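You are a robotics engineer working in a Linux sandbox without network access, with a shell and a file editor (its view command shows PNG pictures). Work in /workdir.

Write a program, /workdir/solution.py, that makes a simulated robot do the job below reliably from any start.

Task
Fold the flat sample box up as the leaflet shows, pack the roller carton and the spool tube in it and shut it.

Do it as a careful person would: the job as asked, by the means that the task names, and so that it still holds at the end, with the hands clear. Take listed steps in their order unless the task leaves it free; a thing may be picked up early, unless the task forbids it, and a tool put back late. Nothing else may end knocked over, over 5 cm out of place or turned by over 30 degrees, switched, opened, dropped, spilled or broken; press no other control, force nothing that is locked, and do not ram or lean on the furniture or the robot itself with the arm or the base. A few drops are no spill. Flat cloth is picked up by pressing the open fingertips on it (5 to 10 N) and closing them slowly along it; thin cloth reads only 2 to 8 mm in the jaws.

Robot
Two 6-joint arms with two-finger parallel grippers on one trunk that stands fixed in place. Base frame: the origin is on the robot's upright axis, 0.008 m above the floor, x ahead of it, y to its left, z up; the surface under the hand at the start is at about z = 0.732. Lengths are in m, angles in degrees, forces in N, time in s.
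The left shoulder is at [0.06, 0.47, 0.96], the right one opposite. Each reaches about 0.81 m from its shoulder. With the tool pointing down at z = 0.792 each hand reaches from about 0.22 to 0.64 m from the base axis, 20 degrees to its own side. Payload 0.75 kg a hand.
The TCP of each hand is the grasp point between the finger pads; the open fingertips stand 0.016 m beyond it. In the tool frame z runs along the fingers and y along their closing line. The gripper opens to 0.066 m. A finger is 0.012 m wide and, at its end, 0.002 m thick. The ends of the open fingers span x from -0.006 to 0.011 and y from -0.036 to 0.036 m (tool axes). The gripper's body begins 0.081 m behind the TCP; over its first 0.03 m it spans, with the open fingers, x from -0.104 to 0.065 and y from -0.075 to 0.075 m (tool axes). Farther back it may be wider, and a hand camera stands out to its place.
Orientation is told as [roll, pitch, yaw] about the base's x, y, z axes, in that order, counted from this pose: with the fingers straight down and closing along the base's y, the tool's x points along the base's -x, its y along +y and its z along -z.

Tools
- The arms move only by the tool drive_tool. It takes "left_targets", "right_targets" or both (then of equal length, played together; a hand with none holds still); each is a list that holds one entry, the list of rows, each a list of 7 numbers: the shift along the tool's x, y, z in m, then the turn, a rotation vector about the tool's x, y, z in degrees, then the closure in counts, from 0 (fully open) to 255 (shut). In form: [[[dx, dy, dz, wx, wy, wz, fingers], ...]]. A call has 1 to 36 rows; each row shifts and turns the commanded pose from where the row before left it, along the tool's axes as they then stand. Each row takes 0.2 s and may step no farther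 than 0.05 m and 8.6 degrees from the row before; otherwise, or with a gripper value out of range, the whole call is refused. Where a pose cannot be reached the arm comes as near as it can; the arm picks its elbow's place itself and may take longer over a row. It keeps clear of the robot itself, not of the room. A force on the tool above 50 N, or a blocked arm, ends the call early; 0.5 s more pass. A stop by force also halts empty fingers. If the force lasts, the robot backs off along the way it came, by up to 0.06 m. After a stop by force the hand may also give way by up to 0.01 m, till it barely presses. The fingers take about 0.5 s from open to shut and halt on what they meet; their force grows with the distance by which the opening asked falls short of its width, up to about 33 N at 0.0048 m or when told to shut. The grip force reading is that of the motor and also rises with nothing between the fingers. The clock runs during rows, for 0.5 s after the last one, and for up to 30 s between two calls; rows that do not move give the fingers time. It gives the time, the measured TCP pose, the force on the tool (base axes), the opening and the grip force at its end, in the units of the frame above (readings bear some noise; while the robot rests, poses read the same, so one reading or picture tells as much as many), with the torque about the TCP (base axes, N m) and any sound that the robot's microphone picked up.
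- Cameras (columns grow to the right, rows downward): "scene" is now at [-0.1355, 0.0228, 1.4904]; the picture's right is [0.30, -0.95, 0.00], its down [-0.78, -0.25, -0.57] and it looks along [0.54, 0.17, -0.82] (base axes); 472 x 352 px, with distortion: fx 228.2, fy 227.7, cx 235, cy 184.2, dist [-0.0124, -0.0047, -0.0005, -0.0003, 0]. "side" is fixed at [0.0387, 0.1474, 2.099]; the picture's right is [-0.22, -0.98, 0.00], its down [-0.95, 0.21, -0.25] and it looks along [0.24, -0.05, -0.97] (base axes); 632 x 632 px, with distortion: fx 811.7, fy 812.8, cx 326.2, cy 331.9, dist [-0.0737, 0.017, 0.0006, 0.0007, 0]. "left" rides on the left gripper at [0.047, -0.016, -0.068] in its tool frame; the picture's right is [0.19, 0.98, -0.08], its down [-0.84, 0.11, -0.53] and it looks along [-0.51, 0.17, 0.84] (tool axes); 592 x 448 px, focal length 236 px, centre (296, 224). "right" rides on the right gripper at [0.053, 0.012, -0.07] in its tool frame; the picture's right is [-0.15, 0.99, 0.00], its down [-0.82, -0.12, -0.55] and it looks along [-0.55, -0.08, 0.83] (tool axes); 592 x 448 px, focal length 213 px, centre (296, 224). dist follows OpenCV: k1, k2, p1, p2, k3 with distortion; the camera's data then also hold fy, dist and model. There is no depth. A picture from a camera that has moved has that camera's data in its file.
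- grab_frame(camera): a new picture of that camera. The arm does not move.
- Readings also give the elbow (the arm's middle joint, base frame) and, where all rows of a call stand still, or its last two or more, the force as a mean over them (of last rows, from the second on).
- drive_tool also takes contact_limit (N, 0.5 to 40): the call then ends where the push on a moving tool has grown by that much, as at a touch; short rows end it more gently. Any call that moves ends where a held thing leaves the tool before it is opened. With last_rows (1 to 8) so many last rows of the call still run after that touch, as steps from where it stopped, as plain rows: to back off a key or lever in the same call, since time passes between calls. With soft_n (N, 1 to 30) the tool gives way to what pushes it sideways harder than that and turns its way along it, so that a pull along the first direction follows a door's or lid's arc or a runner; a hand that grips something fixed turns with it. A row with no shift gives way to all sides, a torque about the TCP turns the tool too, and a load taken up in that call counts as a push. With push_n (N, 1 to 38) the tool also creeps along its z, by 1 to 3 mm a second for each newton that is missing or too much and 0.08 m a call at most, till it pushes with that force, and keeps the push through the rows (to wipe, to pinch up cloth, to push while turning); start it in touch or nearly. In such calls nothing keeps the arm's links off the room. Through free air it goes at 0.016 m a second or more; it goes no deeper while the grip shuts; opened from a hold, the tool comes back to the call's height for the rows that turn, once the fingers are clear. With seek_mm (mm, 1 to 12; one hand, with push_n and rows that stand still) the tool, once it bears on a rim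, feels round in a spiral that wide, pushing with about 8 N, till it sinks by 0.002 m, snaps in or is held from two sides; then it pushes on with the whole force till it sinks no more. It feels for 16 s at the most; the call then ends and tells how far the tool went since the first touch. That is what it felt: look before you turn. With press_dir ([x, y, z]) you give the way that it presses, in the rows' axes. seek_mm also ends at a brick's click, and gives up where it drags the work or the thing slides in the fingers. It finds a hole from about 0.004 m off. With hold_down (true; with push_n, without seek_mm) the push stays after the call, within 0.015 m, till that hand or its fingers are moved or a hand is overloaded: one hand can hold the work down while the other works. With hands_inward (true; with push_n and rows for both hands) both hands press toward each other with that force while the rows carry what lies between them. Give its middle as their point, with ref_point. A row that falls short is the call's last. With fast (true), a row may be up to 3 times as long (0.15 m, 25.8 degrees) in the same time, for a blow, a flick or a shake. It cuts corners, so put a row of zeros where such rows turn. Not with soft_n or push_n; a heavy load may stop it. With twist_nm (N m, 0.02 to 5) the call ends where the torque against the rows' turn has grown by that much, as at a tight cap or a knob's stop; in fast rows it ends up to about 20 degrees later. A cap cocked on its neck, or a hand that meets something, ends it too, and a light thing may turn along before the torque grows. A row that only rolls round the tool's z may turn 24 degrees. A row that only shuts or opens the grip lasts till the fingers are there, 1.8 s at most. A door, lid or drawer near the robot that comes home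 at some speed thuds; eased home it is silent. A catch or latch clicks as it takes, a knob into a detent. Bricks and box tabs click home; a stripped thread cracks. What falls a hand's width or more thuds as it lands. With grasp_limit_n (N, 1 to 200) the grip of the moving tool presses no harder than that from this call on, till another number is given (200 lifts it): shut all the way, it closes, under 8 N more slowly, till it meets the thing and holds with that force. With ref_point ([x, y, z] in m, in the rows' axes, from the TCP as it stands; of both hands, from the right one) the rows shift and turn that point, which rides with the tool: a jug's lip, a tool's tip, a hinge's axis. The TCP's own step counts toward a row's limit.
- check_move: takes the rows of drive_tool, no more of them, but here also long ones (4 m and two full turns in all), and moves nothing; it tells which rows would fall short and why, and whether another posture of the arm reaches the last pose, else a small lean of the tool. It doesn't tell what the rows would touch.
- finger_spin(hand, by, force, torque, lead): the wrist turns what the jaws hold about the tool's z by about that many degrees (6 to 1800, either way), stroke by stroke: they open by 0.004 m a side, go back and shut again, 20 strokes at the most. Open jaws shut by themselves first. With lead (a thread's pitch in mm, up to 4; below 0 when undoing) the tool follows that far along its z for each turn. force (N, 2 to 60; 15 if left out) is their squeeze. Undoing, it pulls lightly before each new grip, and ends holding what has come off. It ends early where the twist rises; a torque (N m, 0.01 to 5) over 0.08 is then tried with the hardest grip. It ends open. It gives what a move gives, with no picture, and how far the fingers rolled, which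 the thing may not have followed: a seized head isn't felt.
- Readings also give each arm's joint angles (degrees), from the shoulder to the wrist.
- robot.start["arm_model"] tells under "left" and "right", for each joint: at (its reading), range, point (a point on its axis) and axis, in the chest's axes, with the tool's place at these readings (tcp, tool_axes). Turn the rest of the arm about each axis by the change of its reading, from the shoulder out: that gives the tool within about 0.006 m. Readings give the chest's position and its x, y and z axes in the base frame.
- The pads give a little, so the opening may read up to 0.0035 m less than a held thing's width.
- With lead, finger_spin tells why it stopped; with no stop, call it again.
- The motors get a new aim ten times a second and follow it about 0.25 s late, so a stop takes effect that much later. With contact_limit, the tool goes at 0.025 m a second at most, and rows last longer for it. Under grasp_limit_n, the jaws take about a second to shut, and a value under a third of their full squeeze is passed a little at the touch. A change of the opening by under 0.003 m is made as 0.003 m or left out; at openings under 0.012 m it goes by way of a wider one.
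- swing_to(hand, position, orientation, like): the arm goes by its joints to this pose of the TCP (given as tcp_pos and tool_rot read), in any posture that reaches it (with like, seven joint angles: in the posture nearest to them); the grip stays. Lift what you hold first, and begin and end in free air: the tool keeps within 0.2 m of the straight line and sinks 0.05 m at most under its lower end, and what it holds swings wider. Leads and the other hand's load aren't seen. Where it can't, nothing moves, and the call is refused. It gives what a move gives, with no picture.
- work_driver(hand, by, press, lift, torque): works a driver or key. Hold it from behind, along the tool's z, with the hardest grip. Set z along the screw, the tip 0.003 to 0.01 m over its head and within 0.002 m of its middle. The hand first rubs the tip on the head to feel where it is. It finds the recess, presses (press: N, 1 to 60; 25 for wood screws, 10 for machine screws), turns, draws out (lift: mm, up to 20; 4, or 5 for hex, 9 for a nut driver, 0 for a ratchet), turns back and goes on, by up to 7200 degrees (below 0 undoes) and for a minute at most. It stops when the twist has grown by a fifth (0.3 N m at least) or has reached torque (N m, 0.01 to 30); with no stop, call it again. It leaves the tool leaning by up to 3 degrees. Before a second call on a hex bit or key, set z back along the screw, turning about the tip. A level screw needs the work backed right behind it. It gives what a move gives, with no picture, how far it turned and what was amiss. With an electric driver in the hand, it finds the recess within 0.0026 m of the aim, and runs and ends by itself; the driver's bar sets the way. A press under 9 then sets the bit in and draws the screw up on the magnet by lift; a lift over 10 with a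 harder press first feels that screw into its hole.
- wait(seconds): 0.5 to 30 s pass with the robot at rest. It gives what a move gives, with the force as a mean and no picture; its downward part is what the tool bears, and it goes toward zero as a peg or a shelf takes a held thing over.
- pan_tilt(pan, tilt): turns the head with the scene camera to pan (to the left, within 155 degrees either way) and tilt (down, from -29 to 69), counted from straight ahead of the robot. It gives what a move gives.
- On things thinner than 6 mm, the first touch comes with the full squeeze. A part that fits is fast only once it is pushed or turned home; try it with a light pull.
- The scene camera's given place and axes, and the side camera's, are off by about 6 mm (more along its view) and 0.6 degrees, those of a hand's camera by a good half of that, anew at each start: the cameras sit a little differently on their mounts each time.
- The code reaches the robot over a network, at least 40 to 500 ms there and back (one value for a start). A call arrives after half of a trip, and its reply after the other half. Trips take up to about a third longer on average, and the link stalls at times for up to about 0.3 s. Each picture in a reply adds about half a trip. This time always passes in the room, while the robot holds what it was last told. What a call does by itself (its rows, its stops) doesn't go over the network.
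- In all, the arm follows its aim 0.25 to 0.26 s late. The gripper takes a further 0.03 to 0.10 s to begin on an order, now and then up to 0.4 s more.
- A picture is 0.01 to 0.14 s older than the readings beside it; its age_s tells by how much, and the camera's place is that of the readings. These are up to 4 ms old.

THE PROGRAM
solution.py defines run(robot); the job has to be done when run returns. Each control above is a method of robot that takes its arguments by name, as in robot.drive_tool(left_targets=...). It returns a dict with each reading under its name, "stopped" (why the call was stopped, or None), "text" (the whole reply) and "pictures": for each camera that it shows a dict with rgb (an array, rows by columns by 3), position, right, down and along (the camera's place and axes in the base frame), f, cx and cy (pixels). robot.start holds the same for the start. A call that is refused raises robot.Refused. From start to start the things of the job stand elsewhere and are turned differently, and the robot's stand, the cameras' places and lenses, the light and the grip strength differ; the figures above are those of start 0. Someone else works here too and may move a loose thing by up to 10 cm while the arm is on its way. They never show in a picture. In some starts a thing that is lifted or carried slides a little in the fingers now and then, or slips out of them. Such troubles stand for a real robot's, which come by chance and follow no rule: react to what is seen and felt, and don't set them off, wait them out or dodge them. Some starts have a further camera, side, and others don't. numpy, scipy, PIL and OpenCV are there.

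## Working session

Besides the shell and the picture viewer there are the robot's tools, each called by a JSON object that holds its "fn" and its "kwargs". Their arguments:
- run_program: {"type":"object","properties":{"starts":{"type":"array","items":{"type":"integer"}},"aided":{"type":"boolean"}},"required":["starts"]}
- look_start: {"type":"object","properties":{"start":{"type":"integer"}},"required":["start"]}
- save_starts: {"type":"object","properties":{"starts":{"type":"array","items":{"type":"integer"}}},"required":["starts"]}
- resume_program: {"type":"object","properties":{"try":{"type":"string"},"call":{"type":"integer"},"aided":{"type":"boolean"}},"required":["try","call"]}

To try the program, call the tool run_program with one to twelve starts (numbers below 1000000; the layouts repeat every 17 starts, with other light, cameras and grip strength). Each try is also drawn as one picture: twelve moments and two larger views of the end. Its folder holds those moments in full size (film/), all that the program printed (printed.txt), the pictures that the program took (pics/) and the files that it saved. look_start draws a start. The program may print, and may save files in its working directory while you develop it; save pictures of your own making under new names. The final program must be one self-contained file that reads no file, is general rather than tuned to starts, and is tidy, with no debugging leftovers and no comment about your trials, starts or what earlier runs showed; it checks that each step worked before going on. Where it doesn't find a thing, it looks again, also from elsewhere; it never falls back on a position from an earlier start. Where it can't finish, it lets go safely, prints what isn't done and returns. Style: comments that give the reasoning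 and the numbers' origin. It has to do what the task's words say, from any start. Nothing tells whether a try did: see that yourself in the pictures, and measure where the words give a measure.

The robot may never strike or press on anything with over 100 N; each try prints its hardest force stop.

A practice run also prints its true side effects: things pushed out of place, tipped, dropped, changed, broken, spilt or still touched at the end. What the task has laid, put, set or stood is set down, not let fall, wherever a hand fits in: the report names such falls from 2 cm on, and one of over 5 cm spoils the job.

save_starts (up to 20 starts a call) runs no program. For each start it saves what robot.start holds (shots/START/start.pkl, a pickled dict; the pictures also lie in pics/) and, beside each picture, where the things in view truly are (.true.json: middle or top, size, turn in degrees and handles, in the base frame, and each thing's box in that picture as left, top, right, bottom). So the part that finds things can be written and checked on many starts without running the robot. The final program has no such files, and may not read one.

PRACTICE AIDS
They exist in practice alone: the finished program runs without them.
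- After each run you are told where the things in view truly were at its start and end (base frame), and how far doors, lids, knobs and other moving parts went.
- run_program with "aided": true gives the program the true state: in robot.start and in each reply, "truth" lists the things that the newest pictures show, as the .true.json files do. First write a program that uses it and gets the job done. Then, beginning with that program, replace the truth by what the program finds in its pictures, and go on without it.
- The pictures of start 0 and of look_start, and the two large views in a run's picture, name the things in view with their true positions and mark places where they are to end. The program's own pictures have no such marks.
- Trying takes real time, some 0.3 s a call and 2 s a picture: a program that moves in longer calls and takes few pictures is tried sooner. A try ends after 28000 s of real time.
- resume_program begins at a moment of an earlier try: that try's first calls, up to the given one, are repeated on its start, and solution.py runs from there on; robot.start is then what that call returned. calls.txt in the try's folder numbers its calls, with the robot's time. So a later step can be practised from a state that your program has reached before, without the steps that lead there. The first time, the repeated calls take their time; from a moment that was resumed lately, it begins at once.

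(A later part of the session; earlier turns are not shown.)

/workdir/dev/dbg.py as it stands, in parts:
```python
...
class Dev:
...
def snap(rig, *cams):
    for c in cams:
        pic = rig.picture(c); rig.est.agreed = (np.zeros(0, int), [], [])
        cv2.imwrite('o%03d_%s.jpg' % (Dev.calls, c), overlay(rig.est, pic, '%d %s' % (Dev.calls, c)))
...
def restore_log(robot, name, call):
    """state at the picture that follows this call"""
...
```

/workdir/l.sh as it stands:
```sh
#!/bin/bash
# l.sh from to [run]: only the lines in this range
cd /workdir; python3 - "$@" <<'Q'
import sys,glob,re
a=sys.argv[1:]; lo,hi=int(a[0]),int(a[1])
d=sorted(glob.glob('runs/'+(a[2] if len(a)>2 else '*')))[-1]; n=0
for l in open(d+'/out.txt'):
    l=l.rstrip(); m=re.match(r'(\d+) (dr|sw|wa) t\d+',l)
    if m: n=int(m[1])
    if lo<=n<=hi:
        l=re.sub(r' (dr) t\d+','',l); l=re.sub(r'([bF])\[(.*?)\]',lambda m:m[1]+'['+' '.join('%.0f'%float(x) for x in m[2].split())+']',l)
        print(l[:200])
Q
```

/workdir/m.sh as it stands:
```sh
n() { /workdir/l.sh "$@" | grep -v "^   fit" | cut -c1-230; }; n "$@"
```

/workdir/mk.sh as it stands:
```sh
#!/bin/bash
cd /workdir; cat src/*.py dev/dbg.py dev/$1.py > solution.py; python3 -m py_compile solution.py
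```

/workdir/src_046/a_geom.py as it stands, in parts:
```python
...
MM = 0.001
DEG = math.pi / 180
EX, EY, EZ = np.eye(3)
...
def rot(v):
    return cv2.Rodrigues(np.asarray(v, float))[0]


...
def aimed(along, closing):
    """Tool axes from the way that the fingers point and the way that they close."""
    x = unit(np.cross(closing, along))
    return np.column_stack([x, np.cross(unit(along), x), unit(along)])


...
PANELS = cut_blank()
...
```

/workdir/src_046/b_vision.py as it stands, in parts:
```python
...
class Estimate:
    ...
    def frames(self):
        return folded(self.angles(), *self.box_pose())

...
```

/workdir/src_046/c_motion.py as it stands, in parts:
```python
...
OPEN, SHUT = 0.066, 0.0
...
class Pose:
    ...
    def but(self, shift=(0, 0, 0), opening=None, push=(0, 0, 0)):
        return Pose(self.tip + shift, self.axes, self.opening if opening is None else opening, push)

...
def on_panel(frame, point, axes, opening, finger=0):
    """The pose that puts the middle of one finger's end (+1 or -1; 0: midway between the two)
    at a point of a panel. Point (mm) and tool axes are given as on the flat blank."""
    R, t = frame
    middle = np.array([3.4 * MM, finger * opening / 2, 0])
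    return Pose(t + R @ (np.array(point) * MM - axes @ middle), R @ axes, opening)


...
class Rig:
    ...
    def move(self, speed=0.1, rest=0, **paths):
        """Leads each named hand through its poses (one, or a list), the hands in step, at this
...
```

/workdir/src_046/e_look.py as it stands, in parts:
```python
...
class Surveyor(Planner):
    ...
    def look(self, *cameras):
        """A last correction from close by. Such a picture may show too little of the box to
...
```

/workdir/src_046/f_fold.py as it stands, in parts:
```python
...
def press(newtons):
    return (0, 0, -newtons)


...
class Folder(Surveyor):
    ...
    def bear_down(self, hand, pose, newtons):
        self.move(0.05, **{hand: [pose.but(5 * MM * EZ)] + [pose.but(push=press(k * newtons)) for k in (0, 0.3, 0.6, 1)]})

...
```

```bash
cd /workdir && cat > t33.py <<'E'
import sys,glob,re
for d in sorted(sum([glob.glob('runs/%s*'%a) for a in sys.argv[1:]],[])):
    try: L=[l.rstrip() for l in open(d+'/out.txt') if not l.startswith('   fit')]
    except: continue
    for i,l in enumerate(L):
        if 'plan lever up' in l:
            w=l.split('|')[0].split()[5:]; H=w[0][0].upper()
            rows=[x for x in L[i+1:i+16] if re.match(r'\d+ dr',x) and ' %s b['%H in x]
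            P=[]
            for x in rows:
                m=re.search(r'%s b\[(.*?)\] e\[(.*?)\] F\[(.*?)\] w([\d.]+)(.*)'%H,x)
                P.append(([float(v) for v in m[1].split()],[float(v) for v in m[2].split()],[float(v) for v in m[3].split()],float(m[4]),m[5],x.split()[0]))
            k=[j for j,p in enumerate(P) if p[0][2]<3+(8 if w[-1]!='0' else 0)]
            if not k or len(P)<k[0]+5: print(d[5:],w,'?'); continue
            p=P[k[0]:k[0]+5]; s=1 if w[2]=='side+' else -1
            ang=[re.findall(r'side[+-]\D*?(\d+)',q[4]) for q in p[3:5]]
            print(d[5:].replace('_start','.'),p[0][5],H,*w[1:],'| out',*('%.1f'%(s*q[1][0]) for q in p[:4]),'| z',*('%.1f'%q[1][2] for q in p[:4]),'| F',*('%.0f'%q[2][2] for q in p),'| w',*('%.0f'%q[3] for q in p[2:]),*(a[0] if a else '-' for a in ang))
E
python3 t33.py 045 046 | awk '{k=$1; c[k]++; if (k!="046.13" || c[k]<3 || c[k]>14) print}'
```

```text
045.0 73 R 40 side+ -1 50 0 | out 0.1 3.1 2.8 -4.5 | z 0.8 0.3 -0.2 -3.6 | F 7 4 14 28 25 | w 61 42 42 - -
045.0 86 R 40 side+ -1 50 0 | out -0.8 2.6 2.7 2.0 | z 0.5 0.1 -0.6 -2.1 | F 14 9 18 31 27 | w 61 56 54 25 49
045.0 101 R 40 side+ -1 25 10 | out 0.7 4.3 3.9 0.6 | z 0.8 0.4 -0.2 -2.3 | F 7 1 13 33 28 | w 58 49 46 44 68
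045.0 150 L 40 side- -1 25 0 | out 0.7 4.6 4.4 2.6 | z 0.2 -0.3 -0.7 -1.6 | F 10 9 24 30 21 | w 61 55 44 24 10
045.0 163 L 40 side- -1 25 0 | out 1.2 5.2 5.0 2.7 | z 0.9 0.0 -0.7 -1.6 | F 8 10 25 31 24 | w 61 53 50 35 58
045.1 74 R 40 side+ -1 0 0 | out -0.2 2.7 2.4 1.2 | z 1.3 1.3 -0.0 -0.6 | F 14 6 16 32 28 | w 60 56 53 25 49
045.1 89 R 40 side+ -1 0 0 | out 0.5 4.8 3.8 0.5 | z 1.2 0.8 -0.3 -1.2 | F 12 3 14 30 27 | w 58 50 47 42 66
045.1 131 L 40 side- -1 50 0 | out 0.9 4.0 3.4 -2.0 | z -0.6 -1.1 -1.7 -4.3 | F 11 6 24 26 21 | w 60 43 42 3 -
045.1 144 L 40 side- -1 50 0 | out 1.4 5.3 4.9 4.2 | z -0.7 -1.1 -1.8 -2.9 | F 10 8 24 30 26 | w 60 53 51 26 49
045.1 160 L 40 side- 1 25 10 | out 0.2 6.8 6.3 4.0 | z -0.0 -0.7 -1.4 -3.3 | F 10 11 24 28 25 | w 57 46 43 45 67
045.2 78 R 40 side+ -1 0 0 | out 2.2 4.9 3.7 -3.9 | z 0.6 0.2 -0.7 -3.8 | F 10 5 13 36 23 | w 60 41 41 4 -
045.2 91 R 40 side+ -1 -25 0 | out 0.4 3.5 3.4 0.4 | z 0.2 -0.2 -0.9 -2.1 | F 12 7 14 34 26 | w 60 54 46 28 46
045.2 106 R 40 side+ -1 -25 -10 | out -0.2 5.0 4.4 1.1 | z 0.8 0.2 -0.9 -2.9 | F 8 7 16 33 25 | w 57 47 43 46 69
045.2 168 L 40 side- -1 25 0 | out -1.8 0.9 1.6 1.8 | z 0.2 -0.0 -1.3 -1.5 | F 7 7 23 32 27 | w 61 58 52 26 48
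045.2 183 L 40 side- 1 0 10 | out 2.3 9.8 9.2 5.4 | z 0.5 -0.5 -1.0 -2.6 | F 12 14 26 30 25 | w 55 44 41 45 68
045.3 79 R 40 side+ -1 0 0 | out 1.2 1.8 0.4 -0.8 | z 0.9 0.6 -0.1 0.2 | F 10 2 14 30 18 | w 60 57 54 26 51
045.3 94 R 40 side+ -1 0 -10 | out 0.7 5.1 2.8 -0.3 | z 1.0 0.4 -0.5 -1.9 | F 10 2 15 32 20 | w 57 48 44 49 74
045.3 135 R 40 side- 1 -50 0 | out 0.0 4.0 4.0 2.7 | z 0.1 -0.1 -0.9 -1.8 | F 15 10 23 32 28 | w 61 55 52 24 47
045.3 148 R 40 side- 1 -25 -10 | out -0.0 8.0 7.5 4.0 | z 0.7 -0.6 -1.2 -3.1 | F 13 10 24 27 24 | w 57 45 43 46 68
045.4 88 R 40 side- 1 0 0 | out -0.0 3.9 3.8 2.9 | z 1.5 1.2 0.3 -0.5 | F 16 14 28 28 24 | w 61 55 52 24 47
045.4 103 R 40 side- 1 -25 0 | out 1.8 8.0 7.3 4.5 | z 1.7 1.1 0.6 -0.9 | F 13 12 30 27 23 | w 58 47 44 43 66
045.4 144 R 40 side+ -1 50 0 | out 1.2 2.2 1.4 -0.1 | z 0.8 0.6 0.2 -0.1 | F 6 2 16 32 25 | w 61 57 42 25 11
045.4 157 R 40 side+ -1 0 10 | out 3.1 4.5 2.5 -0.3 | z 0.8 0.4 -0.3 -1.0 | F 7 2 16 32 29 | w 60 54 50 35 58
045.4 170 R 40 side+ -1 0 10 | out 1.1 5.4 4.3 -0.6 | z 1.0 0.8 0.1 -1.6 | F 15 2 16 32 25 | w 56 44 40 54 79
045.5 61 R 40 side- 1 0 0 | out -0.8 2.0 1.8 -5.5 | z -0.1 -0.4 -0.6 -3.6 | F 8 4 15 26 23 | w 61 42 42 - -
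045.5 74 R 40 side- 1 0 0 | out 1.3 4.2 3.9 2.1 | z 0.3 -0.2 -0.7 -1.5 | F 13 6 14 33 26 | w 60 55 52 25 48
045.5 89 R 40 side- 1 0 0 | out 0.5 5.4 4.1 1.2 | z 0.7 0.1 -0.6 -1.3 | F 14 2 14 30 27 | w 57 48 45 45 69
045.5 132 R 40 side+ -1 0 0 | out 0.7 2.2 2.2 2.0 | z 0.7 0.6 -0.6 -1.1 | F 9 8 13 34 25 | w 63 58 41 25 8
045.5 145 R 40 side+ -1 0 0 | out -0.6 2.9 2.7 2.4 | z 0.6 0.2 -0.5 -1.3 | F 8 7 16 31 28 | w 61 55 52 32 56
046.1 72 R 40 side+ -1 0 0 | out 1.9 4.8 3.4 2.2 | z 1.0 0.7 -0.3 -1.2 | F 11 8 14 34 28 | w 60 55 52 24 46
046.1 87 R 40 side+ -1 0 0 | out -0.2 2.6 1.8 -0.1 | z 0.7 0.4 -0.4 -1.5 | F 12 1 13 34 28 | w 58 51 47 44 69
046.1 129 L 40 side- -1 50 0 | out 4.5 7.0 5.6 3.4 | z -0.9 -1.1 -1.7 -3.0 | F 14 14 26 31 22 | w 61 52 42 22 6
046.1 142 L 40 side- -1 50 0 | out 2.2 5.5 5.2 3.7 | z -0.5 -0.9 -1.4 -2.4 | F 12 11 26 29 24 | w 61 53 51 29 53
046.1 157 L 40 side- -1 25 10 | out -0.5 6.2 6.4 3.3 | z 0.4 -0.3 -1.1 -3.1 | F 9 9 24 29 25 | w 58 47 43 46 69
046.10 73 R 40 side- 1 -25 0 | out -0.5 3.0 3.0 -1.9 | z 1.0 0.6 -0.3 -3.5 | F 11 10 24 27 24 | w 61 43 42 - -
046.10 86 R 40 side- 1 -25 0 | out 1.1 4.7 4.4 3.2 | z 1.2 0.5 -0.1 -1.6 | F 11 11 27 29 22 | w 61 55 45 25 42
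046.10 101 R 40 side- 1 -25 -10 | out -1.2 4.9 4.9 5.7 | z 1.7 1.3 0.0 -2.2 | F 12 12 24 31 23 | w 58 45 43 42 62
046.10 163 R 40 side+ -1 50 0 | out -0.1 2.3 0.2 -2.9 | z 0.6 0.5 -0.2 -0.7 | F 15 3 16 34 21 | w 61 57 46 25 41
046.10 176 R 40 side+ -1 0 10 | out -0.8 4.6 1.3 -2.0 | z 1.2 0.8 -0.1 -1.2 | F 17 4 17 36 23 | w 57 50 42 44 63
046.10 191 R 40 side+ -1 25 0 | out 1.4 5.5 3.0 -4.1 | z 1.7 1.1 0.5 -2.4 | F 10 3 17 32 24 | w 56 39 38 61 79
046.12 88 L 40 side+ 1 -50 0 | out 0.8 3.9 2.6 1.3 | z 0.4 -0.3 -1.4 -2.3 | F 12 2 14 37 31 | w 61 56 53 22 46
046.12 101 L 40 side+ 1 -25 -10 | out 0.9 5.9 1.7 -0.2 | z 0.3 -0.1 -1.3 -2.6 | F 9 1 16 35 29 | w 58 49 45 43 67
046.12 140 R 40 side- 1 -50 0 | out 1.1 5.1 3.9 1.9 | z -0.6 -1.2 -1.4 -2.6 | F 10 9 25 28 20 | w 61 54 43 23 6
046.12 153 R 40 side- 1 -50 0 | out 0.7 4.3 4.0 1.4 | z -0.4 -0.9 -1.1 -2.6 | F 12 6 25 30 24 | w 60 54 51 28 52
046.12 169 R 40 side- -1 -25 -10 | out -0.4 7.6 5.3 2.7 | z -0.0 -0.9 -1.4 -3.4 | F 11 12 27 26 23 | w 56 46 42 46 70
046.13 60 R 40 side- 1 -25 0 | out -0.2 3.4 3.0 -3.0 | z -0.2 -0.4 -1.1 -4.2 | F 14 9 14 34 26 | w 61 44 43 - -
046.13 73 R 40 side- 1 -25 0 | out 1.8 5.0 4.8 -1.1 | z -0.0 -0.3 -1.1 -4.2 | F 13 11 16 35 28 | w 62 44 44 - -
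046.13 274 R 40 side- 1 -25 0 | out 2.3 5.3 4.8 -1.8 | z -0.0 -0.6 -1.1 -4.4 | F 9 7 14 33 26 | w 62 43 42 - -
046.13 287 R 40 side- 1 -25 0 | out 1.9 4.7 4.7 0.4 | z 0.1 -0.2 -1.1 -4.7 | F 10 6 15 34 26 | w 62 42 42 - -
046.13 332 R 40 side- 1 -25 0 | out 1.5 4.5 4.4 -2.5 | z 0.3 -0.1 -0.9 -4.6 | F 14 10 16 34 26 | w 61 42 41 - -
046.13 345 R 40 side- 1 -25 0 | out 1.2 4.3 4.1 -2.3 | z -0.1 -0.2 -0.8 -4.3 | F 10 10 15 33 26 | w 62 43 42 - -
046.13 358 R 40 side- 1 -25 0 | out 1.9 5.1 5.0 3.7 | z 0.2 -0.6 -1.2 -3.0 | F 14 8 16 35 28 | w 61 54 50 23 44
046.13 371 R 40 side- 1 0 -10 | out 2.3 7.8 7.4 3.9 | z 0.6 0.1 -0.7 -3.6 | F 14 7 17 32 27 | w 57 46 43 44 66
046.13 411 R 40 side+ -1 50 0 | out -0.2 1.4 1.0 -4.7 | z 0.1 -0.0 -0.7 -3.5 | F 11 2 14 34 26 | w 61 45 44 - -
046.13 424 R 40 side+ -1 50 0 | out 1.3 3.1 1.6 -4.0 | z 0.2 0.2 -0.5 -3.4 | F 11 2 15 33 26 | w 61 44 44 - -
046.13 437 R 40 side+ -1 50 0 | out 1.0 2.3 1.7 -4.2 | z 0.7 0.3 -0.6 -3.1 | F 9 2 15 31 25 | w 60 44 43 - -
046.13 450 R 40 side+ -1 50 0 | out 1.0 2.1 1.2 -5.8 | z 0.9 0.6 -0.3 -3.6 | F 6 2 14 28 26 | w 61 42 41 - -
046.13 463 R 40 side+ -1 50 0 | out 0.9 1.9 1.1 -4.5 | z 0.8 0.5 -0.4 -3.1 | F 8 2 15 32 26 | w 61 44 44 - -
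046.13 476 R 40 side+ -1 50 0 | out 0.3 1.2 1.3 -4.3 | z 1.0 0.6 -0.2 -2.9 | F 9 2 17 30 26 | w 61 45 44 - -
046.13 489 R 40 side+ -1 50 0 | out 0.3 1.2 1.0 -5.0 | z 0.8 0.4 -0.3 -2.9 | F 8 3 16 33 26 | w 61 45 44 - -
046.13 502 R 40 side+ -1 50 0 | out 1.5 2.0 1.8 -5.1 | z 0.8 0.6 -0.0 -3.6 | F 7 2 17 32 26 | w 61 42 42 - -
046.16 71 L 40 side+ 1 -50 0 | out 1.8 4.9 3.4 1.6 | z 0.3 0.1 -1.1 -2.0 | F 12 4 17 36 30 | w 61 55 53 23 47
046.16 84 L 40 side+ 1 -25 -10 | out 0.4 6.3 3.7 -0.3 | z 0.4 -0.2 -1.0 -2.3 | F 14 4 17 34 29 | w 58 47 44 46 70
046.16 126 R 40 side- 1 -50 0 | out 0.6 4.2 4.2 3.5 | z -0.2 -0.7 -1.5 -3.0 | F 11 11 26 30 22 | w 61 55 52 24 47
046.16 141 R 40 side- 1 -25 -10 | out 0.6 7.1 6.8 4.3 | z -0.3 -0.9 -2.2 -4.3 | F 12 10 23 29 25 | w 58 48 44 44 67
046.5 61 R 40 side- 1 0 0 | out -1.4 1.5 0.9 -5.5 | z -0.0 -0.3 -1.0 -3.6 | F 13 2 14 31 23 | w 60 44 43 - -
046.5 74 R 40 side- 1 0 0 | out 1.5 3.9 2.9 -4.1 | z -0.1 -0.1 -0.6 -3.4 | F 9 4 13 33 22 | w 60 42 42 3 -
046.5 87 R 40 side- 1 0 0 | out 0.8 1.5 1.3 0.6 | z 0.1 -0.1 -1.0 -1.3 | F 14 1 13 29 26 | w 60 57 52 28 51
046.5 100 R 40 side- 1 0 0 | out 1.0 5.4 4.3 1.0 | z 0.4 -0.3 -0.5 -1.6 | F 9 1 14 28 26 | w 57 47 43 50 74
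046.5 143 R 40 side+ -1 0 0 | out -1.0 2.0 2.0 2.6 | z 0.7 0.3 -0.8 -1.4 | F 3 3 12 34 29 | w 61 57 54 24 48
046.5 156 R 40 side+ -1 0 0 | out -0.7 5.9 6.0 3.3 | z 1.0 0.3 -0.1 -1.8 | F 10 8 15 32 26 | w 56 47 44 46 70
046.6 72 R 40 side+ -1 0 0 | out 0.0 2.7 1.7 0.3 | z 0.7 0.7 -0.9 -1.2 | F 12 3 13 32 27 | w 61 57 54 25 50
046.6 85 R 40 side+ -1 0 0 | out -0.2 3.0 2.0 -1.2 | z 0.4 0.2 -0.9 -2.0 | F 13 1 14 31 24 | w 58 50 45 47 72
046.6 127 L 40 side- -1 50 0 | out 1.4 4.0 4.3 -2.9 | z 0.2 -0.0 -0.9 -3.6 | F 9 8 23 27 21 | w 62 43 41 4 -
046.6 140 L 40 side- -1 50 0 | out 0.2 4.5 4.4 2.8 | z 0.1 -0.0 -0.8 -1.7 | F 11 7 26 31 26 | w 61 54 52 27 51
046.6 156 L 40 side- 1 25 10 | out 0.2 7.7 7.3 4.0 | z 1.2 0.4 -0.6 -2.3 | F 16 14 24 30 25 | w 57 46 43 45 68
046.8 72 R 40 side- -1 0 0 | out 0.5 4.5 4.0 1.3 | z 0.3 -0.3 -0.8 -2.0 | F 12 11 24 31 25 | w 61 55 52 24 47
046.8 87 R 40 side- -1 0 0 | out -0.2 7.4 4.7 1.5 | z 0.7 -0.5 -0.5 -2.2 | F 11 13 26 31 24 | w 56 46 43 46 69
046.8 129 L 40 side+ 1 -50 0 | out 1.6 4.0 2.4 0.3 | z -0.1 -0.2 -1.1 -1.6 | F 10 2 15 34 22 | w 61 56 53 24 47
046.8 144 L 40 side+ 1 0 -10 | out 1.2 4.2 1.3 -2.4 | z 0.3 -0.3 -0.7 -2.4 | F 10 2 17 31 23 | w 58 48 44 47 71
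```

```bash
cd /workdir && cat q.py; ./l.sh 57 100 046_start13 | grep fit | cut -c1-200; ./l.sh 378 440 046_start13 | cut -c1-200 | grep -v "^[0-9]* [LR] b"
```

```text
"""q.py run call... : raw replies"""
import sys,pickle,numpy as np
log=pickle.load(open('/workdir/runs/%s/log.pkl'%sys.argv[1],'rb'))
for e in log:
    if str(e[0]) in sys.argv[2:]:
        r=e[3]; print(e[0],e[1],{h:(np.degrees(v[0]).round(1).tolist(),r.get(h+'_joint angles')) for h,v in e[2].items()})
        if '-t' in sys.argv: print([l[:300] for l in r['text'].split('\n') if not l.startswith(('left_','right_','chest','head','truth'))])
   fit right 0.86 [3.6 -1.7 -0.4] -0.2
   fit right 0.88 [3.9 -1.0 -0.4] -0.1
   fit scene 0.92 [4.1 -1.1 -0.4] -0.0
   fit right 0.85 [4.3 -2.0 -0.4] -0.1
   fit right 0.86 [4.4 -1.7 -0.4] 0.0
   fit scene 0.92 [4.3 -1.6 -0.4] 0.1
   fit right 0.86 [4.3 -2.4 -0.4] 0.0
   fit right 0.87 [3.8 -1.5 -0.3] 0.1
   fit scene 0.92 [4.2 -1.9 -0.3] 0.1
   fit right 0.86 [4.2 -2.7 -0.3] 0.1
   fit right 0.89 [5.0 -1.0 -0.7] 0.5
   fit scene 0.91 [4.7 -1.2 -0.7] 0.5
  plan take a side right 0.6 side- -1 0 10 |  1s
   fit right 0.88 [5.7 -1.9 -0.7] 0.6
387 wa t752
   fit right 0.79 [3.3 -0.1 -0.7] 0.0
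   fit scene 0.90 [3.9 -1.1 -0.7] 0.1
   fit right 0.77 [3.9 -0.6 -0.7] -0.0
   fit scene 0.90 [4.0 -1.1 -0.7] 0.1
   fit right 0.79 [4.0 -0.6 -0.7] -0.0 back=5(0) lid=-7(-0)
   fit scene 0.91 [3.8 -1.1 -0.7] 0.1 back=5(0) lid=-7(-0)
   fit right 0.71 [3.5 -1.2 -0.7] -0.2 back=34(0)
   fit scene 0.61 [3.5 -1.3 -0.7] -0.1 back=34(0)
   fit right 0.78 [3.9 -0.5 -0.7] -0.0
   fit scene 0.90 [3.9 -1.1 -0.7] 0.1
   fit right 0.78 [3.9 -0.6 -0.7] -0.0
   fit scene 0.90 [3.9 -1.1 -0.7] 0.1
   fit right 0.67 [4.1 -0.4 -0.7] 0.0 lid=34(-0) wing-=-5(0)
   fit scene 0.66 [3.7 -1.0 -0.7] 0.0 lid=30(-0)
   fit right 0.78 [4.0 -0.8 -0.7] -0.0 wing-=-13(0)
   fit scene 0.90 [3.9 -1.1 -0.7] 0.1 wing-=-13(0)
   fit right 0.78 [3.9 -0.5 -0.7] -0.0 wing-=13(0)
   fit scene 0.90 [3.9 -1.1 -0.7] 0.1 wing-=13(0)
   fit right 0.76 [4.0 -0.6 -0.7] -0.0 wing-=38(0)
   fit scene 0.86 [3.9 -1.1 -0.7] 0.1 wing-=38(0)
394 wa t769
CHECKPOINT 3 046_start13 394 t769
STEP 3 fold up the second side
   fit scene 0.89 [3.8 -1.3 -0.7] 0.1
   fit right 0.72 [3.9 -1.2 -0.8] 0.1
   fit scene 0.88 [3.8 -1.3 -0.8] 0.1
   fit right 0.79 [3.8 -1.3 -0.8] 0.1
   fit scene 0.90 [3.7 -1.3 -0.9] 0.1
   fit left 0.97 [3.9 -1.3 -1.0] 0.1
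   fit scene 0.92 [3.8 -1.3 -1.0] 0.1
   fit left 0.95 [3.8 -1.3 -0.9] 0.1
  plan lever up a side right 40 side+ -1 50 0 |  0s
   fit right 0.91 [4.0 -1.5 -0.9] -0.1
   fit right 0.84 [4.4 -1.3 -0.9] -0.2
   fit scene 0.91 [4.1 -1.6 -1.0] -0.1
   fit right 0.83 [4.1 -1.6 -0.9] -0.2
   fit scene 0.90 [4.1 -1.7 -1.0] -0.1
   fit right 0.84 [4.2 -1.3 -0.9] -0.2 lid=-4(-0)
   fit scene 0.91 [3.8 -1.6 -1.0] -0.2 back=4(0) lid=-5(-0)
   fit right 0.78 [3.8 -1.6 -0.9] -0.4 back=34(0)
   fit scene 0.61 [3.2 -1.8 -1.0] -0.4 back=33(0)
   fit right 0.84 [4.2 -1.5 -0.9] -0.2
   fit scene 0.91 [4.0 -1.6 -1.0] -0.1
   fit right 0.83 [4.1 -1.4 -0.9] -0.2
   fit scene 0.91 [4.0 -1.6 -1.0] -0.1
   fit right 0.67 [4.2 -1.0 -0.9] -0.2 lid=38(-0)
   fit scene 0.67 [3.5 -1.5 -0.9] -0.3 lid=31(-0)
   fit right 0.80 [4.2 -1.6 -0.9] -0.2 wing-=-12(0)
   fit scene 0.91 [4.0 -1.6 -1.0] -0.1 wing-=-12(0)
   fit right 0.83 [4.2 -1.4 -0.9] -0.2 wing-=13(0)
   fit scene 0.91 [4.0 -1.6 -1.0] -0.1 wing-=13(0)
   fit right 0.80 [4.2 -1.4 -0.9] -0.2 wing-=38(0)
   fit scene 0.87 [4.0 -1.6 -1.0] -0.1 wing-=37(0)
  plan lever up a side right 40 side+ -1 50 0 |  0s
   fit right 0.90 [4.4 -1.8 -1.0] -0.2
   fit right 0.85 [4.7 -1.4 -1.0] -0.4
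   fit scene 0.90 [4.2 -1.5 -1.0] -0.2
   fit right 0.83 [4.4 -1.5 -1.0] -0.4
   fit scene 0.89 [4.2 -1.6 -1.0] -0.2
   fit right 0.85 [4.5 -1.3 -1.0] -0.4
   fit scene 0.90 [4.0 -1.5 -1.0] -0.3 lid=-4(-0)
   fit right 0.80 [4.2 -1.1 -1.0] -0.5 back=32(0)
   fit scene 0.61 [3.6 -1.5 -1.0] -0.5 back=31(0)
   fit right 0.85 [4.5 -1.4 -1.0] -0.4
   fit scene 0.90 [4.1 -1.5 -1.0] -0.2
   fit right 0.85 [4.5 -1.3 -1.0] -0.4
   fit scene 0.90 [4.1 -1.5 -1.0] -0.2
   fit right 0.69 [4.6 -1.0 -0.9] -0.3 lid=35(-0)
   fit scene 0.67 [3.8 -1.4 -1.0] -0.4 lid=30(-0)
   fit right 0.80 [4.5 -1.5 -1.0] -0.4 wing-=-14(0)
   fit scene 0.90 [4.1 -1.5 -1.0] -0.2 wing-=-13(0)
   fit right 0.84 [4.5 -1.3 -1.0] -0.4 wing-=13(0)
   fit scene 0.90 [4.1 -1.5 -1.0] -0.2 wing-=13(0)
   fit right 0.81 [4.5 -1.3 -1.0] -0.3 wing-=38(0)
   fit scene 0.87 [4.1 -1.4 -1.0] -0.2 wing-=38(0)
  plan lever up a side right 40 side+ -1 50 0 |  0s
   fit right 0.90 [4.6 -1.7 -1.0] -0.3
```

```bash
cd /workdir && cat dev/dbg.py
```

```text
def overlay(est, pic, text='', scale=1):
    im = np.clip(255 * (pic.rgb[..., ::-1] / 255) ** 0.75, 0, 255).astype(np.uint8).copy()
    which, agree, on_card = getattr(est, 'agreed', (np.zeros(0, int), [], []))
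    uv = pic.project(est.outline(pic, est.frames(), which)[0])
    if pic.camera not in HANDS:
        c = pic.project(est.box_pose()[0] + [0, 0, .03]); r = 0.3 * pic.focal[0] / np.linalg.norm(pic.eye - est.box_pose()[0]); k = 296 / r
        im = cv2.warpAffine(im, np.array([[k, 0, 296 - k * c[0]], [0, k, 224 - k * c[1]]]), (592, 448), flags=cv2.INTER_CUBIC); uv = (uv - c) * k + [296, 224]
    for q, a, c in zip(uv, agree, on_card):
        cv2.circle(im, tuple(np.round(q * 4).astype(int)), 4, ((255, 255, 0) if c else (0, 255, 0)) if a else ((255, 0, 255) if c else (0, 0, 255)), -1, cv2.LINE_AA, 2)
    if pic.camera in HANDS: im = im[::-1, ::-1].copy()
    cv2.putText(im, text, (4, 18), 0, 0.6, (0, 255, 255), 2)
    return im


import pickle, os, sys, traceback
class Dev:
    more = False; log = []; calls = 0; out = None; n = 0; keys = None
def say(*a):
    if Dev.out is None: Dev.out = open('out.txt', 'w')
    print(*a, file=Dev.out, flush=True)
def f1(v, k=1): return '[' + ' '.join('%.1f' % (x * k) for x in v) + ']'
SHORT = {'left side': 'side+', 'right side': 'side-', 'left front ear': 'front ear+', 'right front ear': 'front ear-', 'left back ear': 'back ear+', 'right back ear': 'back ear-', 'front wall': 'front', 'wall top': 'top', 'inner wall': 'inner', 'back wall': 'back', 'lid': 'lid', 'lid flap': 'flap', 'left lid wing': 'wing+', 'right lid wing': 'wing-'}
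def true_angles(r): return {SHORT[t['name'][16:]]: t['now'] for t in r.get('truth', []) if 'now' in t}
def truth_line(r):
    b = [t for t in r.get('truth', []) if t['name'] == 'flat sample box']
    a = ' '.join('%s=%.0f' % (k.replace('ront ear', 'e').replace('ack ear', 'e'), v) for k, v in sorted(true_angles(r).items()) if abs(v) >= 1)
    return ('box %s %.0f t%.0f ' % (f1(b[0]['centre'], 1000).replace('.0', ''), (b[0]['yaw'] + 360) % 360 - 180, b[0]['tilt']) if b else '') + a
def short(k): return k.replace('ront ear', 'e').replace('ack ear', 'e')
_call = Rig.call
def dev_call(self, tool, **kw):
    try: r = _call(self, tool, **kw)
    except self.robot.Refused as e:
        Dev.calls += Dev.count_refused; say('REFUSED', tool, str(e)[:200]); raise
    Dev.calls += 1
    Dev.log.append((Dev.calls, tool, {h: (a.command.copy(), a.wanted.copy(), a.way.copy()) for h, a in self.arms.items()}, r, pickle.dumps(dev_pack(self)) if tool == 'grab_frame' else None))
    Dev.truth = {**Dev.truth, **true_angles(r)}
    for t in r.get('truth', []):
        if 'centre' in t: Dev.things[t['name']] = t
    if tool in ('drive_tool', 'swing_to', 'wait'):
        s = '%d %s t%.0f' % (Dev.calls, tool[:2], r['t'])
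        for h in HANDS:
            if h + '_targets' in kw or kw.get('hand') == h:
                o, R = self.est.box_pose()
                s += ' %s b%s e%s F%s w%.1f' % (h[0].upper(), f1((self.tip(h) - o) @ R, 1000), f1((self.tip(h) - self.aim(h).tip) @ R, 1000), f1(r.get(h + '_mean force', r[h + '_force']) @ R), r[h + '_gripper_width'] * 1000)
                if Dev.more: s += ' T%s g%.0f' % (f1(np.array(r[h + '_torque']) @ R, 10), r[h + '_grasp_force'])
        ex = {k: v for k, v in r.items() if v and not k.startswith(('left_', 'right_', 'left joints', 'right joints', 'chest', 'head')) and k not in ('t', 'text', 'truth', 'pictures', 'stops so far') and not k.startswith('stopped in')}
        if 'held thing' in str(ex.get('stopped')): s += ' LEFT' + ex.pop('stopped')[14:17]
        tl = truth_line(r)
        ta = {k: round(v) for k, v in true_angles(r).items()}; old = Dev.keys or ('', {}); bx = tl[:tl.find(' ', tl.find(' t') + 1)] if tl.startswith('box') else ''
        ch = ' '.join('%s=%d' % (short(k), v) for k, v in sorted(ta.items()) if abs(v - old[1].get(k, 0)) >= 3)
        num = lambda b: np.array([float(x) for x in re.findall(r'-?\d+', b)])
        if bx and old[0] and (abs(num(bx) - num(old[0])) < [3, 3, 2, 2, 2]).all(): bx = old[0]
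        say(s, bx if bx != old[0] else '', ch, ex or ''); Dev.keys = (bx or old[0], {**old[1], **{k: v for k, v in ta.items() if abs(v - old[1].get(k, 0)) >= 3}})
    return r
Rig.call = dev_call; Dev.truth = {}; Dev.things = {}; Dev.count_refused = 0
_fit = Estimate.fit
def dev_fit(self, pic):
    self.agreed = (np.zeros(0, int), [], [])
    f = _fit(self, pic)
    if Dev.calls:
        b = self.x[self.at['box']]; t = Dev.things.get('flat sample box')
        say('   fit', pic.camera, '%.2f' % f[0], f1(b[:3] - (t['centre'] if t else 0), 1000), '%.1f' % (wrap(b[5] - ((t['yaw'] - 180) * DEG if t else 0)) / DEG),
            ' '.join('%s=%.0f(%.0f)' % (short(c), self.angle(c), v) for c, v in sorted(Dev.truth.items()) if abs(self.angle(c) - v) > 4) if t else
            '| ' + ' '.join('%s=%.0f' % (short(c), self.angle(c)) for c in CREASES if abs(self.angle(c)) > 4))
        cv2.imwrite('o%03d_%s.jpg' % (pic.number, pic.camera), overlay(self, pic, '%d %s %.2f' % (pic.number, pic.camera, f[0])))
    return f
Estimate.fit = dev_fit
_picture = Rig.picture
def dev_picture(self, camera):
    pic = _picture(self, camera); pic.number = Dev.calls
    return pic
Rig.picture = dev_picture
_find_item = Surveyor.find_item
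def dev_find_item(self, name, view):
    self.last = (0, 0); ok = _find_item(self, name, view); t = Dev.things.get(name); p = self.items.get(name, [np.zeros(3)])[0]
    say('  item', Dev.calls, name[:5], view.pic.camera, ok, '%.2f %.2f' % self.last, f1(p[:2] - (t['centre'][:2] if t else 0), 1000), '%.0f' % (wrap(2 * (p[2] - (t['yaw'] * DEG if t else 0))) / 2 / DEG))
    pic = view.pic; im = np.clip(255 * (pic.rgb[..., ::-1] / 255) ** 0.75, 0, 255).astype(np.uint8).copy()
    if name in self.items: cv2.polylines(im, [cv2.convexHull(np.int32(pic.project(placed(item_corners(name), *self.items[name])).clip(-3000, 3000)))], True, (0, 255, 0) if ok else (0, 0, 255))
    im = cv2.resize(im[::-1, ::-1] if pic.camera in HANDS else im, (592, 448)); cv2.putText(im, '%d %s' % (pic.number, name), (4, 18), 0, 0.6, (0, 255, 255), 2)
    cv2.imwrite('o%03d_%s.jpg' % (pic.number, pic.camera), im)
    return ok
Surveyor.find_item = dev_find_item
CLASSES = ('Arm', 'Pose', 'Estimate', 'Job')
def dev_pack(o):
    if type(o).__name__ in CLASSES: return ('@', type(o).__name__, dev_pack({k: v for k, v in o.__dict__.items() if k != 'robot'}))
    if isinstance(o, dict): return {k: dev_pack(v) for k, v in o.items()}
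    if isinstance(o, list): return [dev_pack(v) for v in o]
    return o
def dev_unpack(o):
    if isinstance(o, tuple) and len(o) == 3 and isinstance(o[0], str) and o[0] == '@':
        x = object.__new__(globals()[o[1]]); x.__dict__.update(dev_unpack(o[2])); return x
    if isinstance(o, dict): return {k: dev_unpack(v) for k, v in o.items()}
    if isinstance(o, list): return [dev_unpack(v) for v in o]
    return o
def checkpoint(rig, name):
    r = rig.call('wait', seconds=0.5)
    pickle.dump((np.array(r['left_tcp_pos'] + r['right_tcp_pos'] + [r['t'] / 1000]), Dev.calls, name, dev_pack(rig), Dev.truth, Dev.things), open('/workdir/ck/%s_%d.pkl' % (os.path.basename(os.getcwd()), Dev.calls), 'wb'))
    say('CHECKPOINT', name, os.path.basename(os.getcwd()), Dev.calls, 't%.0f' % r['t'])
def restore(robot):
    import glob
    r = robot.start
    if r['t'] == 0: return Job(robot), 0
    k = np.array(r['left_tcp_pos'] + r['right_tcp_pos'] + [r['t'] / 1000])
    best = min((pickle.load(open(f, 'rb')) for f in sorted(glob.glob('/workdir/ck/*_%s_*.pkl' % os.path.basename(os.getcwd()).split('_')[1]))[::-1]), key=lambda c: np.linalg.norm(c[0] - k))
    rig = dev_unpack(best[3]); rig.robot = robot; rig.__dict__.setdefault('locked', ()); best[2] > 7 and not rig.locked and rig.set_locked(); Dev.calls = best[1]; Dev.truth, Dev.things = best[4:]; say('restored', best[1], best[2], '%.4f' % np.linalg.norm(best[0] - k))
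    return rig, best[2]
def snap(rig, *cams):
    for c in cams:
        pic = rig.picture(c); rig.est.agreed = (np.zeros(0, int), [], [])
        cv2.imwrite('o%03d_%s.jpg' % (Dev.calls, c), overlay(rig.est, pic, '%d %s' % (Dev.calls, c)))
_choose = Planner.choose
def dev_choose(self, what, options, path_of, touched=(), partner=(), dislike=None, limit=2.5):
    import time; t0 = time.process_time(); options = list(options)
    try: o = _choose(self, what, options, path_of, touched, partner, dislike, limit); bad = None
    except Stuck as e: o = _choose(self, what, options, path_of, touched, partner, dislike, 1e12); bad = e
    m = {}
    for p, f in path_of(*o):
        for n, v in self.margins(o[0], p, f, touched, partner): m[n] = min(m.get(n, 99), v)
    low = ' '.join('%s=%.0f' % nv for nv in m.items() if nv[1] < 15)
    if not what.startswith(('move the', 'look from')) or min(m.values()) < 5: say('  plan', what, *(x if isinstance(x, (str, tuple, dict, type(None))) else '%g' % round(float(x), 3) for x in o), '|', low, '%.0fs' % (time.process_time() - t0))
    if bad: raise bad
    return o
Planner.choose = dev_choose
_let_go = Job.let_go
def dev_let_go(self):
    e = sys.exc_info()
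    if e[1]: say('MISHAP', Dev.calls, str(e[1])[:150], '@', '>'.join(f.name for f in traceback.extract_tb(e[2])[1:] if not f.name.startswith(('dev_', '<'))))
    Dev.mishaps += bool(e[1])
    if Dev.mishaps > Dev.allowed: raise SystemError('mishap')
    _let_go(self)
Job.let_go = dev_let_go; Dev.mishaps = 0; Dev.allowed = 99; Dev.until = 99
def run(robot):
    job, at = restore(robot)
    try:
        for number, (name, step) in list(enumerate(job.steps()))[at:Dev.until]:
            say('STEP', number, name)
            mishap = job.attempt(step)
            if mishap: say('FAILED', mishap); print('FAILED', number); return
            checkpoint(job, number + 1)
        job.let_go(); say('DONE', Dev.mishaps); print('DONE')
    except Exception as e: say('EXC', traceback.format_exc()[-30 if isinstance(e, SystemError) else -700:]); print("EXC")
    finally: pickle.dump(Dev.log, open('log.pkl', 'wb'))
def restore_log(robot, name, call):
    """state at the picture that follows this call"""
    log = pickle.load(open('/workdir/runs/%s/log.pkl' % name, 'rb'))
    for e in log:
        if e[0] <= call:
            Dev.truth = {**Dev.truth, **true_angles(e[3])}
            for t in e[3].get('truth', []):
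                if 'centre' in t: Dev.things[t['name']] = t
    rig = dev_unpack(pickle.loads([e for e in log if e[0] == call + 1][0][4])); rig.robot = robot; Dev.calls = call
    return rig
```

```bash
cd /workdir && cat > dev/e20.py <<'E'
Dev.more = True
def run(robot):
    job = restore_log(robot, '046_start13', 409); self = job; hand = 'right'
    def pose(side, flip, along, lean, tilt, width, height=0, inset=12):
        _, at, out, _ = PANELS[side]
        hinge = np.cross(out, EZ)
        axes = rot(tilt * DEG * hinge) @ rot(lean * DEG * out) @ aimed(-EZ, flip * out)
        height += 1.5 + 5 * abs(math.sin(lean * DEG))
        return on_panel(self.est.frames()["bottom"], at / MM - inset * out + along * hinge + height * EZ, axes, width, -flip)
    hold = ('side+', -1, 50, 0); width = 0.060
    try:
        self.look(hand)
        self.bear_down(hand, pose(*hold, -3.5, OPEN, 0, 14), 10); snap(self, hand)
        self.move(0.05, rest=2, **{hand: pose(*hold, -3.5, width + MM, 0, 13).but(push=press(10))}); snap(self, hand)
        self.move(0.05, rest=3, **{hand: [pose(*hold, -2, width + MM, 0, 13).but(push=press(n)) for n in (25, 40)]}); snap(self, hand)
        pin = np.clip(40 + (30 - self.force[hand][2]) / 0.7, 35, 65)
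        def stroke(tilt, share=1):
            return pose(*hold, tilt, width - (1.5 + 0.1 * tilt) * MM).but(opening=width - 16 * MM, push=press(share * pin))
        self.move(0.05, grasp_limit_n=12, **{hand: [stroke(-2)] * 7}); snap(self, hand)
        for tilt in (4, 8, 12):
            self.move(0.05, grasp_limit_n=12, **{hand: [stroke(tilt)]}); snap(self, hand)
    finally: pickle.dump(Dev.log, open('log.pkl', 'wb'))
E
./m.sh 405 418 046_start13; ./mk.sh e20
```

```text
405 L b[-4 28 108] e[0.4 2.3 -1.3] F[6 -5 -1] w64.7
  plan lever up a side right 40 side+ -1 50 0 |  0s
408 L b[-197 453 245] e[-0.3 0.9 -1.2] F[2 1 0] w64.7
409 R b[105 -46 19] e[-0.1 0.2 1.3] F[-3 -4 1] w64.4
411 R b[105 -46 -0] e[-0.2 0.8 0.1] F[0 -0 11] w64.1
412 R b[105 -47 -0] e[1.4 -0.5 -0.0] F[4 6 2] w61.2
413 R b[105 -48 -0] e[1.0 -1.3 -0.7] F[4 5 14] w60.9
414 R b[96 -49 8] e[-4.7 -2.5 -3.5] F[4 6 34] w44.7
415 R b[92 -50 15] e[-3.4 -3.0 -4.0] F[3 2 26] w44.1
416 R b[95 -47 8] e[-6.0 -0.8 -3.4] F[-3 -6 13] w42.6
417 R b[106 -45 18] e[-0.6 1.7 2.2] F[-2 -2 1] w65.5
418 R b[94 -47 63] e[0.8 -0.6 -1.2] F[2 5 -2] w65.5
```

{"fn": "resume_program", "kwargs": {"try": "046_start13", "call": 409, "aided": true}}

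```text
start 13: the program ran to its end; ended at 814 s after 15 calls; force stops 0; side effects: sample box is still touched; picture: runs/047_start13/film.png
truly, at the start (base frame, m): flat sample box middle [0.42, -0.037, 0.735], turned 148.0 degrees; roller carton middle [0.435, 0.181, 0.744], turned 43.0 degrees; flat sample box inside top [0.419, -0.038, 0.737], turned 148.0 degrees; spool tube middle [0.6, 0.228, 0.745], turned 26.0 degrees; flat sample box back wall middle [0.367, -0.12, 0.735], turned to -0.0 degrees (shut 90.0, open 0.0); flat sample box right back ear middle [0.274, -0.061, 0.735], turned to 0.0 degrees (shut 90.0, open 0.0); flat sample box lid middle [0.318, -0.199, 0.735], turned to 0.0 degrees (shut 90.0, open 0.0); flat sample box right lid wing middle [0.231, -0.148, 0.735], turned to 0.0 degrees (shut 90.0, open 0.0); flat sample box right side middle [0.326, 0.022, 0.735], turned to 0.0 degrees (shut 90.0, open 0.0); flat sample box left back ear middle [0.461, -0.178, 0.735], turned to 0.0 degrees (shut 90.0, open 0.0); flat sample box left lid wing middle [0.401, -0.254, 0.735], turned to 0.0 degrees (shut 90.0, open 0.0); flat sample box right front ear middle [0.379, 0.107, 0.735], turned to -0.0 degrees (shut 90.0, open 0.0); flat sample box lid flap middle [0.271, -0.274, 0.735], turned to 0.0 degrees (shut 90.0, open 0.0); flat sample box left side middle [0.513, -0.095, 0.735], turned to 0.0 degrees (shut 90.0, open 0.0); flat sample box inner wall middle [0.501, 0.093, 0.735], turned to 0.0 degrees (shut 90.0, open 0.0); flat sample box front wall middle [0.472, 0.047, 0.735], turned to -0.0 degrees (shut 90.0, open 0.0)
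truly, at the end (base frame, m): flat sample box middle [0.366, -0.023, 0.735], turned 167.0 degrees; roller carton middle [0.435, 0.322, 0.744], turned 0.0 degrees; flat sample box inside top [0.366, -0.025, 0.737], turned 167.0 degrees; spool tube middle [0.6, 0.228, 0.745], turned 26.0 degrees; flat sample box left side middle [0.474, -0.049, 0.735], turned to 0.0 degrees (shut 90.0, open 0.0); flat sample box left back ear middle [0.451, -0.144, 0.735], turned to 0.3 degrees (shut 90.0, open 0.0); flat sample box back wall middle [0.344, -0.119, 0.735], turned to 0.0 degrees (shut 90.0, open 0.0); flat sample box left lid wing middle [0.419, -0.235, 0.735], turned to 0.4 degrees (shut 90.0, open 0.0); flat sample box left front ear middle [0.497, 0.049, 0.735], turned to 0.2 degrees (shut 90.0, open 0.0); flat sample box lid middle [0.322, -0.209, 0.735], turned to -0.0 degrees (shut 90.0, open 0.0); flat sample box front wall middle [0.389, 0.072, 0.735], turned to 0.2 degrees (shut 90.0, open 0.0); flat sample box right side middle [0.276, -0.002, 0.759], turned to 75.5 degrees (shut 90.0, open 0.0); flat sample box right back ear middle [0.254, -0.097, 0.758], turned to 0.0 degrees (shut 90.0, open 0.0); flat sample box wall top middle [0.395, 0.099, 0.735], turned to -0.0 degrees (shut 90.0, open 0.0); flat sample box inner wall middle [0.401, 0.125, 0.735], turned to -0.0 degrees (shut 90.0, open 0.0); flat sample box right front ear middle [0.299, 0.095, 0.758], turned to 0.0 degrees (shut 90.0, open 0.0)
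truly, parts that move: flat sample box back wall turns from 90 (shut) to 0 (open) degrees: -0 at the start, -0 to 0.2 on the way, 0 at the end; flat sample box right back ear turns from 90 (shut) to 0 (open) degrees: 0 at the start, 0 to 0.2 on the way, 0 at the end; flat sample box lid turns from 90 (shut) to 0 (open) degrees: 0 at the start, 0 to 0 on the way, -0 at the end; flat sample box right lid wing turns from 90 (shut) to 0 (open) degrees: 0 at the start, 0 to 0 on the way, 0 at the end; flat sample box right side turns from 90 (shut) to 0 (open) degrees: 0 at the start, 0 to 128.8 on the way, 75.5 at the end; flat sample box left back ear turns from 90 (shut) to 0 (open) degrees: 0 at the start, 0 to 0.3 on the way, 0.3 at the end; flat sample box left lid wing turns from 90 (shut) to 0 (open) degrees: 0 at the start, 0 to 0.4 on the way, 0.4 at the end; flat sample box right front ear turns from 90 (shut) to 0 (open) degrees: -0 at the start, -0 to -0 on the way, 0 at the end
```

```bash
cd /workdir && ls -d runs/047*; ./l.sh 0 999; cat show.py
```

```text
runs/047_start13
   fit right 0.91 [4.1 -1.5 -0.9] -0.1
411 R b[105 -46 -0] e[-0.3 0.2 0.4] F[-4 -6 10] w64.1 T[0.4 -2.9 -0.3] g0 box [367 -23 735] -13 t0 side-=76
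413 R b[106 -47 -0] e[1.7 -0.2 0.0] F[4 6 2] w61.5 T[-0.3 -1.4 0.3] g0
415 R b[105 -48 -0] e[1.5 -1.2 -0.6] F[4 6 15] w60.9 T[1.6 4.0 -1.4] g0
417 R b[104 -48 -0] e[0.4 -1.4 -0.6] F[6 8 29] w59.2 T[0.3 9.0 -1.1] g10
419 R b[105 -48 2] e[1.1 -1.7 -1.1] F[7 9 27] w58.9 T[1.3 9.6 0.4] g10  side+=7
421 R b[104 -48 4] e[1.0 -1.7 -1.1] F[8 9 29] w58.6 T[-0.8 8.9 0.8] g9  side+=12
423 R b[99 -49 5] e[-3.8 -2.3 -2.2] F[6 5 24] w49.3 T[-0.4 2.7 0.2] g0  side+=0
import sys,glob,cv2
from util import sheet
d=sorted(glob.glob('/workdir/runs/'+(sys.argv[1] if len(sys.argv)>1 and sys.argv[1]!='-' else '')+'*'))[-1]
fs=sorted(glob.glob(d+'/o*.jpg'))
if len(sys.argv)>2:
    sel=[]
    for a in sys.argv[2:]:
        lo,hi=(list(map(int,a.split('-')))*2)[:2]; sel+=[f for f in fs if lo<=int(f.split('/o')[-1].split('_')[0])<=hi]
    fs=sel
n=len(fs); print(d,n); sheet([cv2.imread(f) for f in fs],'/workdir/v/a.png',*((n,592) if n<3 else (2,592) if n==4 else (3,480) if n<=9 else (4,400)))
```

```bash
cd /workdir && python3 - <<'E'
import cv2,glob,numpy as np
fs=sorted(glob.glob('runs/047_start13/o*.jpg'))
ims=[cv2.resize(cv2.imread(f)[150:300,150:450],None,fx=2.5,fy=2.5,interpolation=cv2.INTER_CUBIC) for f in fs]
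ims=[ims[i] for i in (0,1,3,4,6,7)]
cv2.imwrite('v/a.png',np.vstack([np.hstack(ims[i:i+2]) for i in (0,2,4)]))
E
```

```text
(no output)
```

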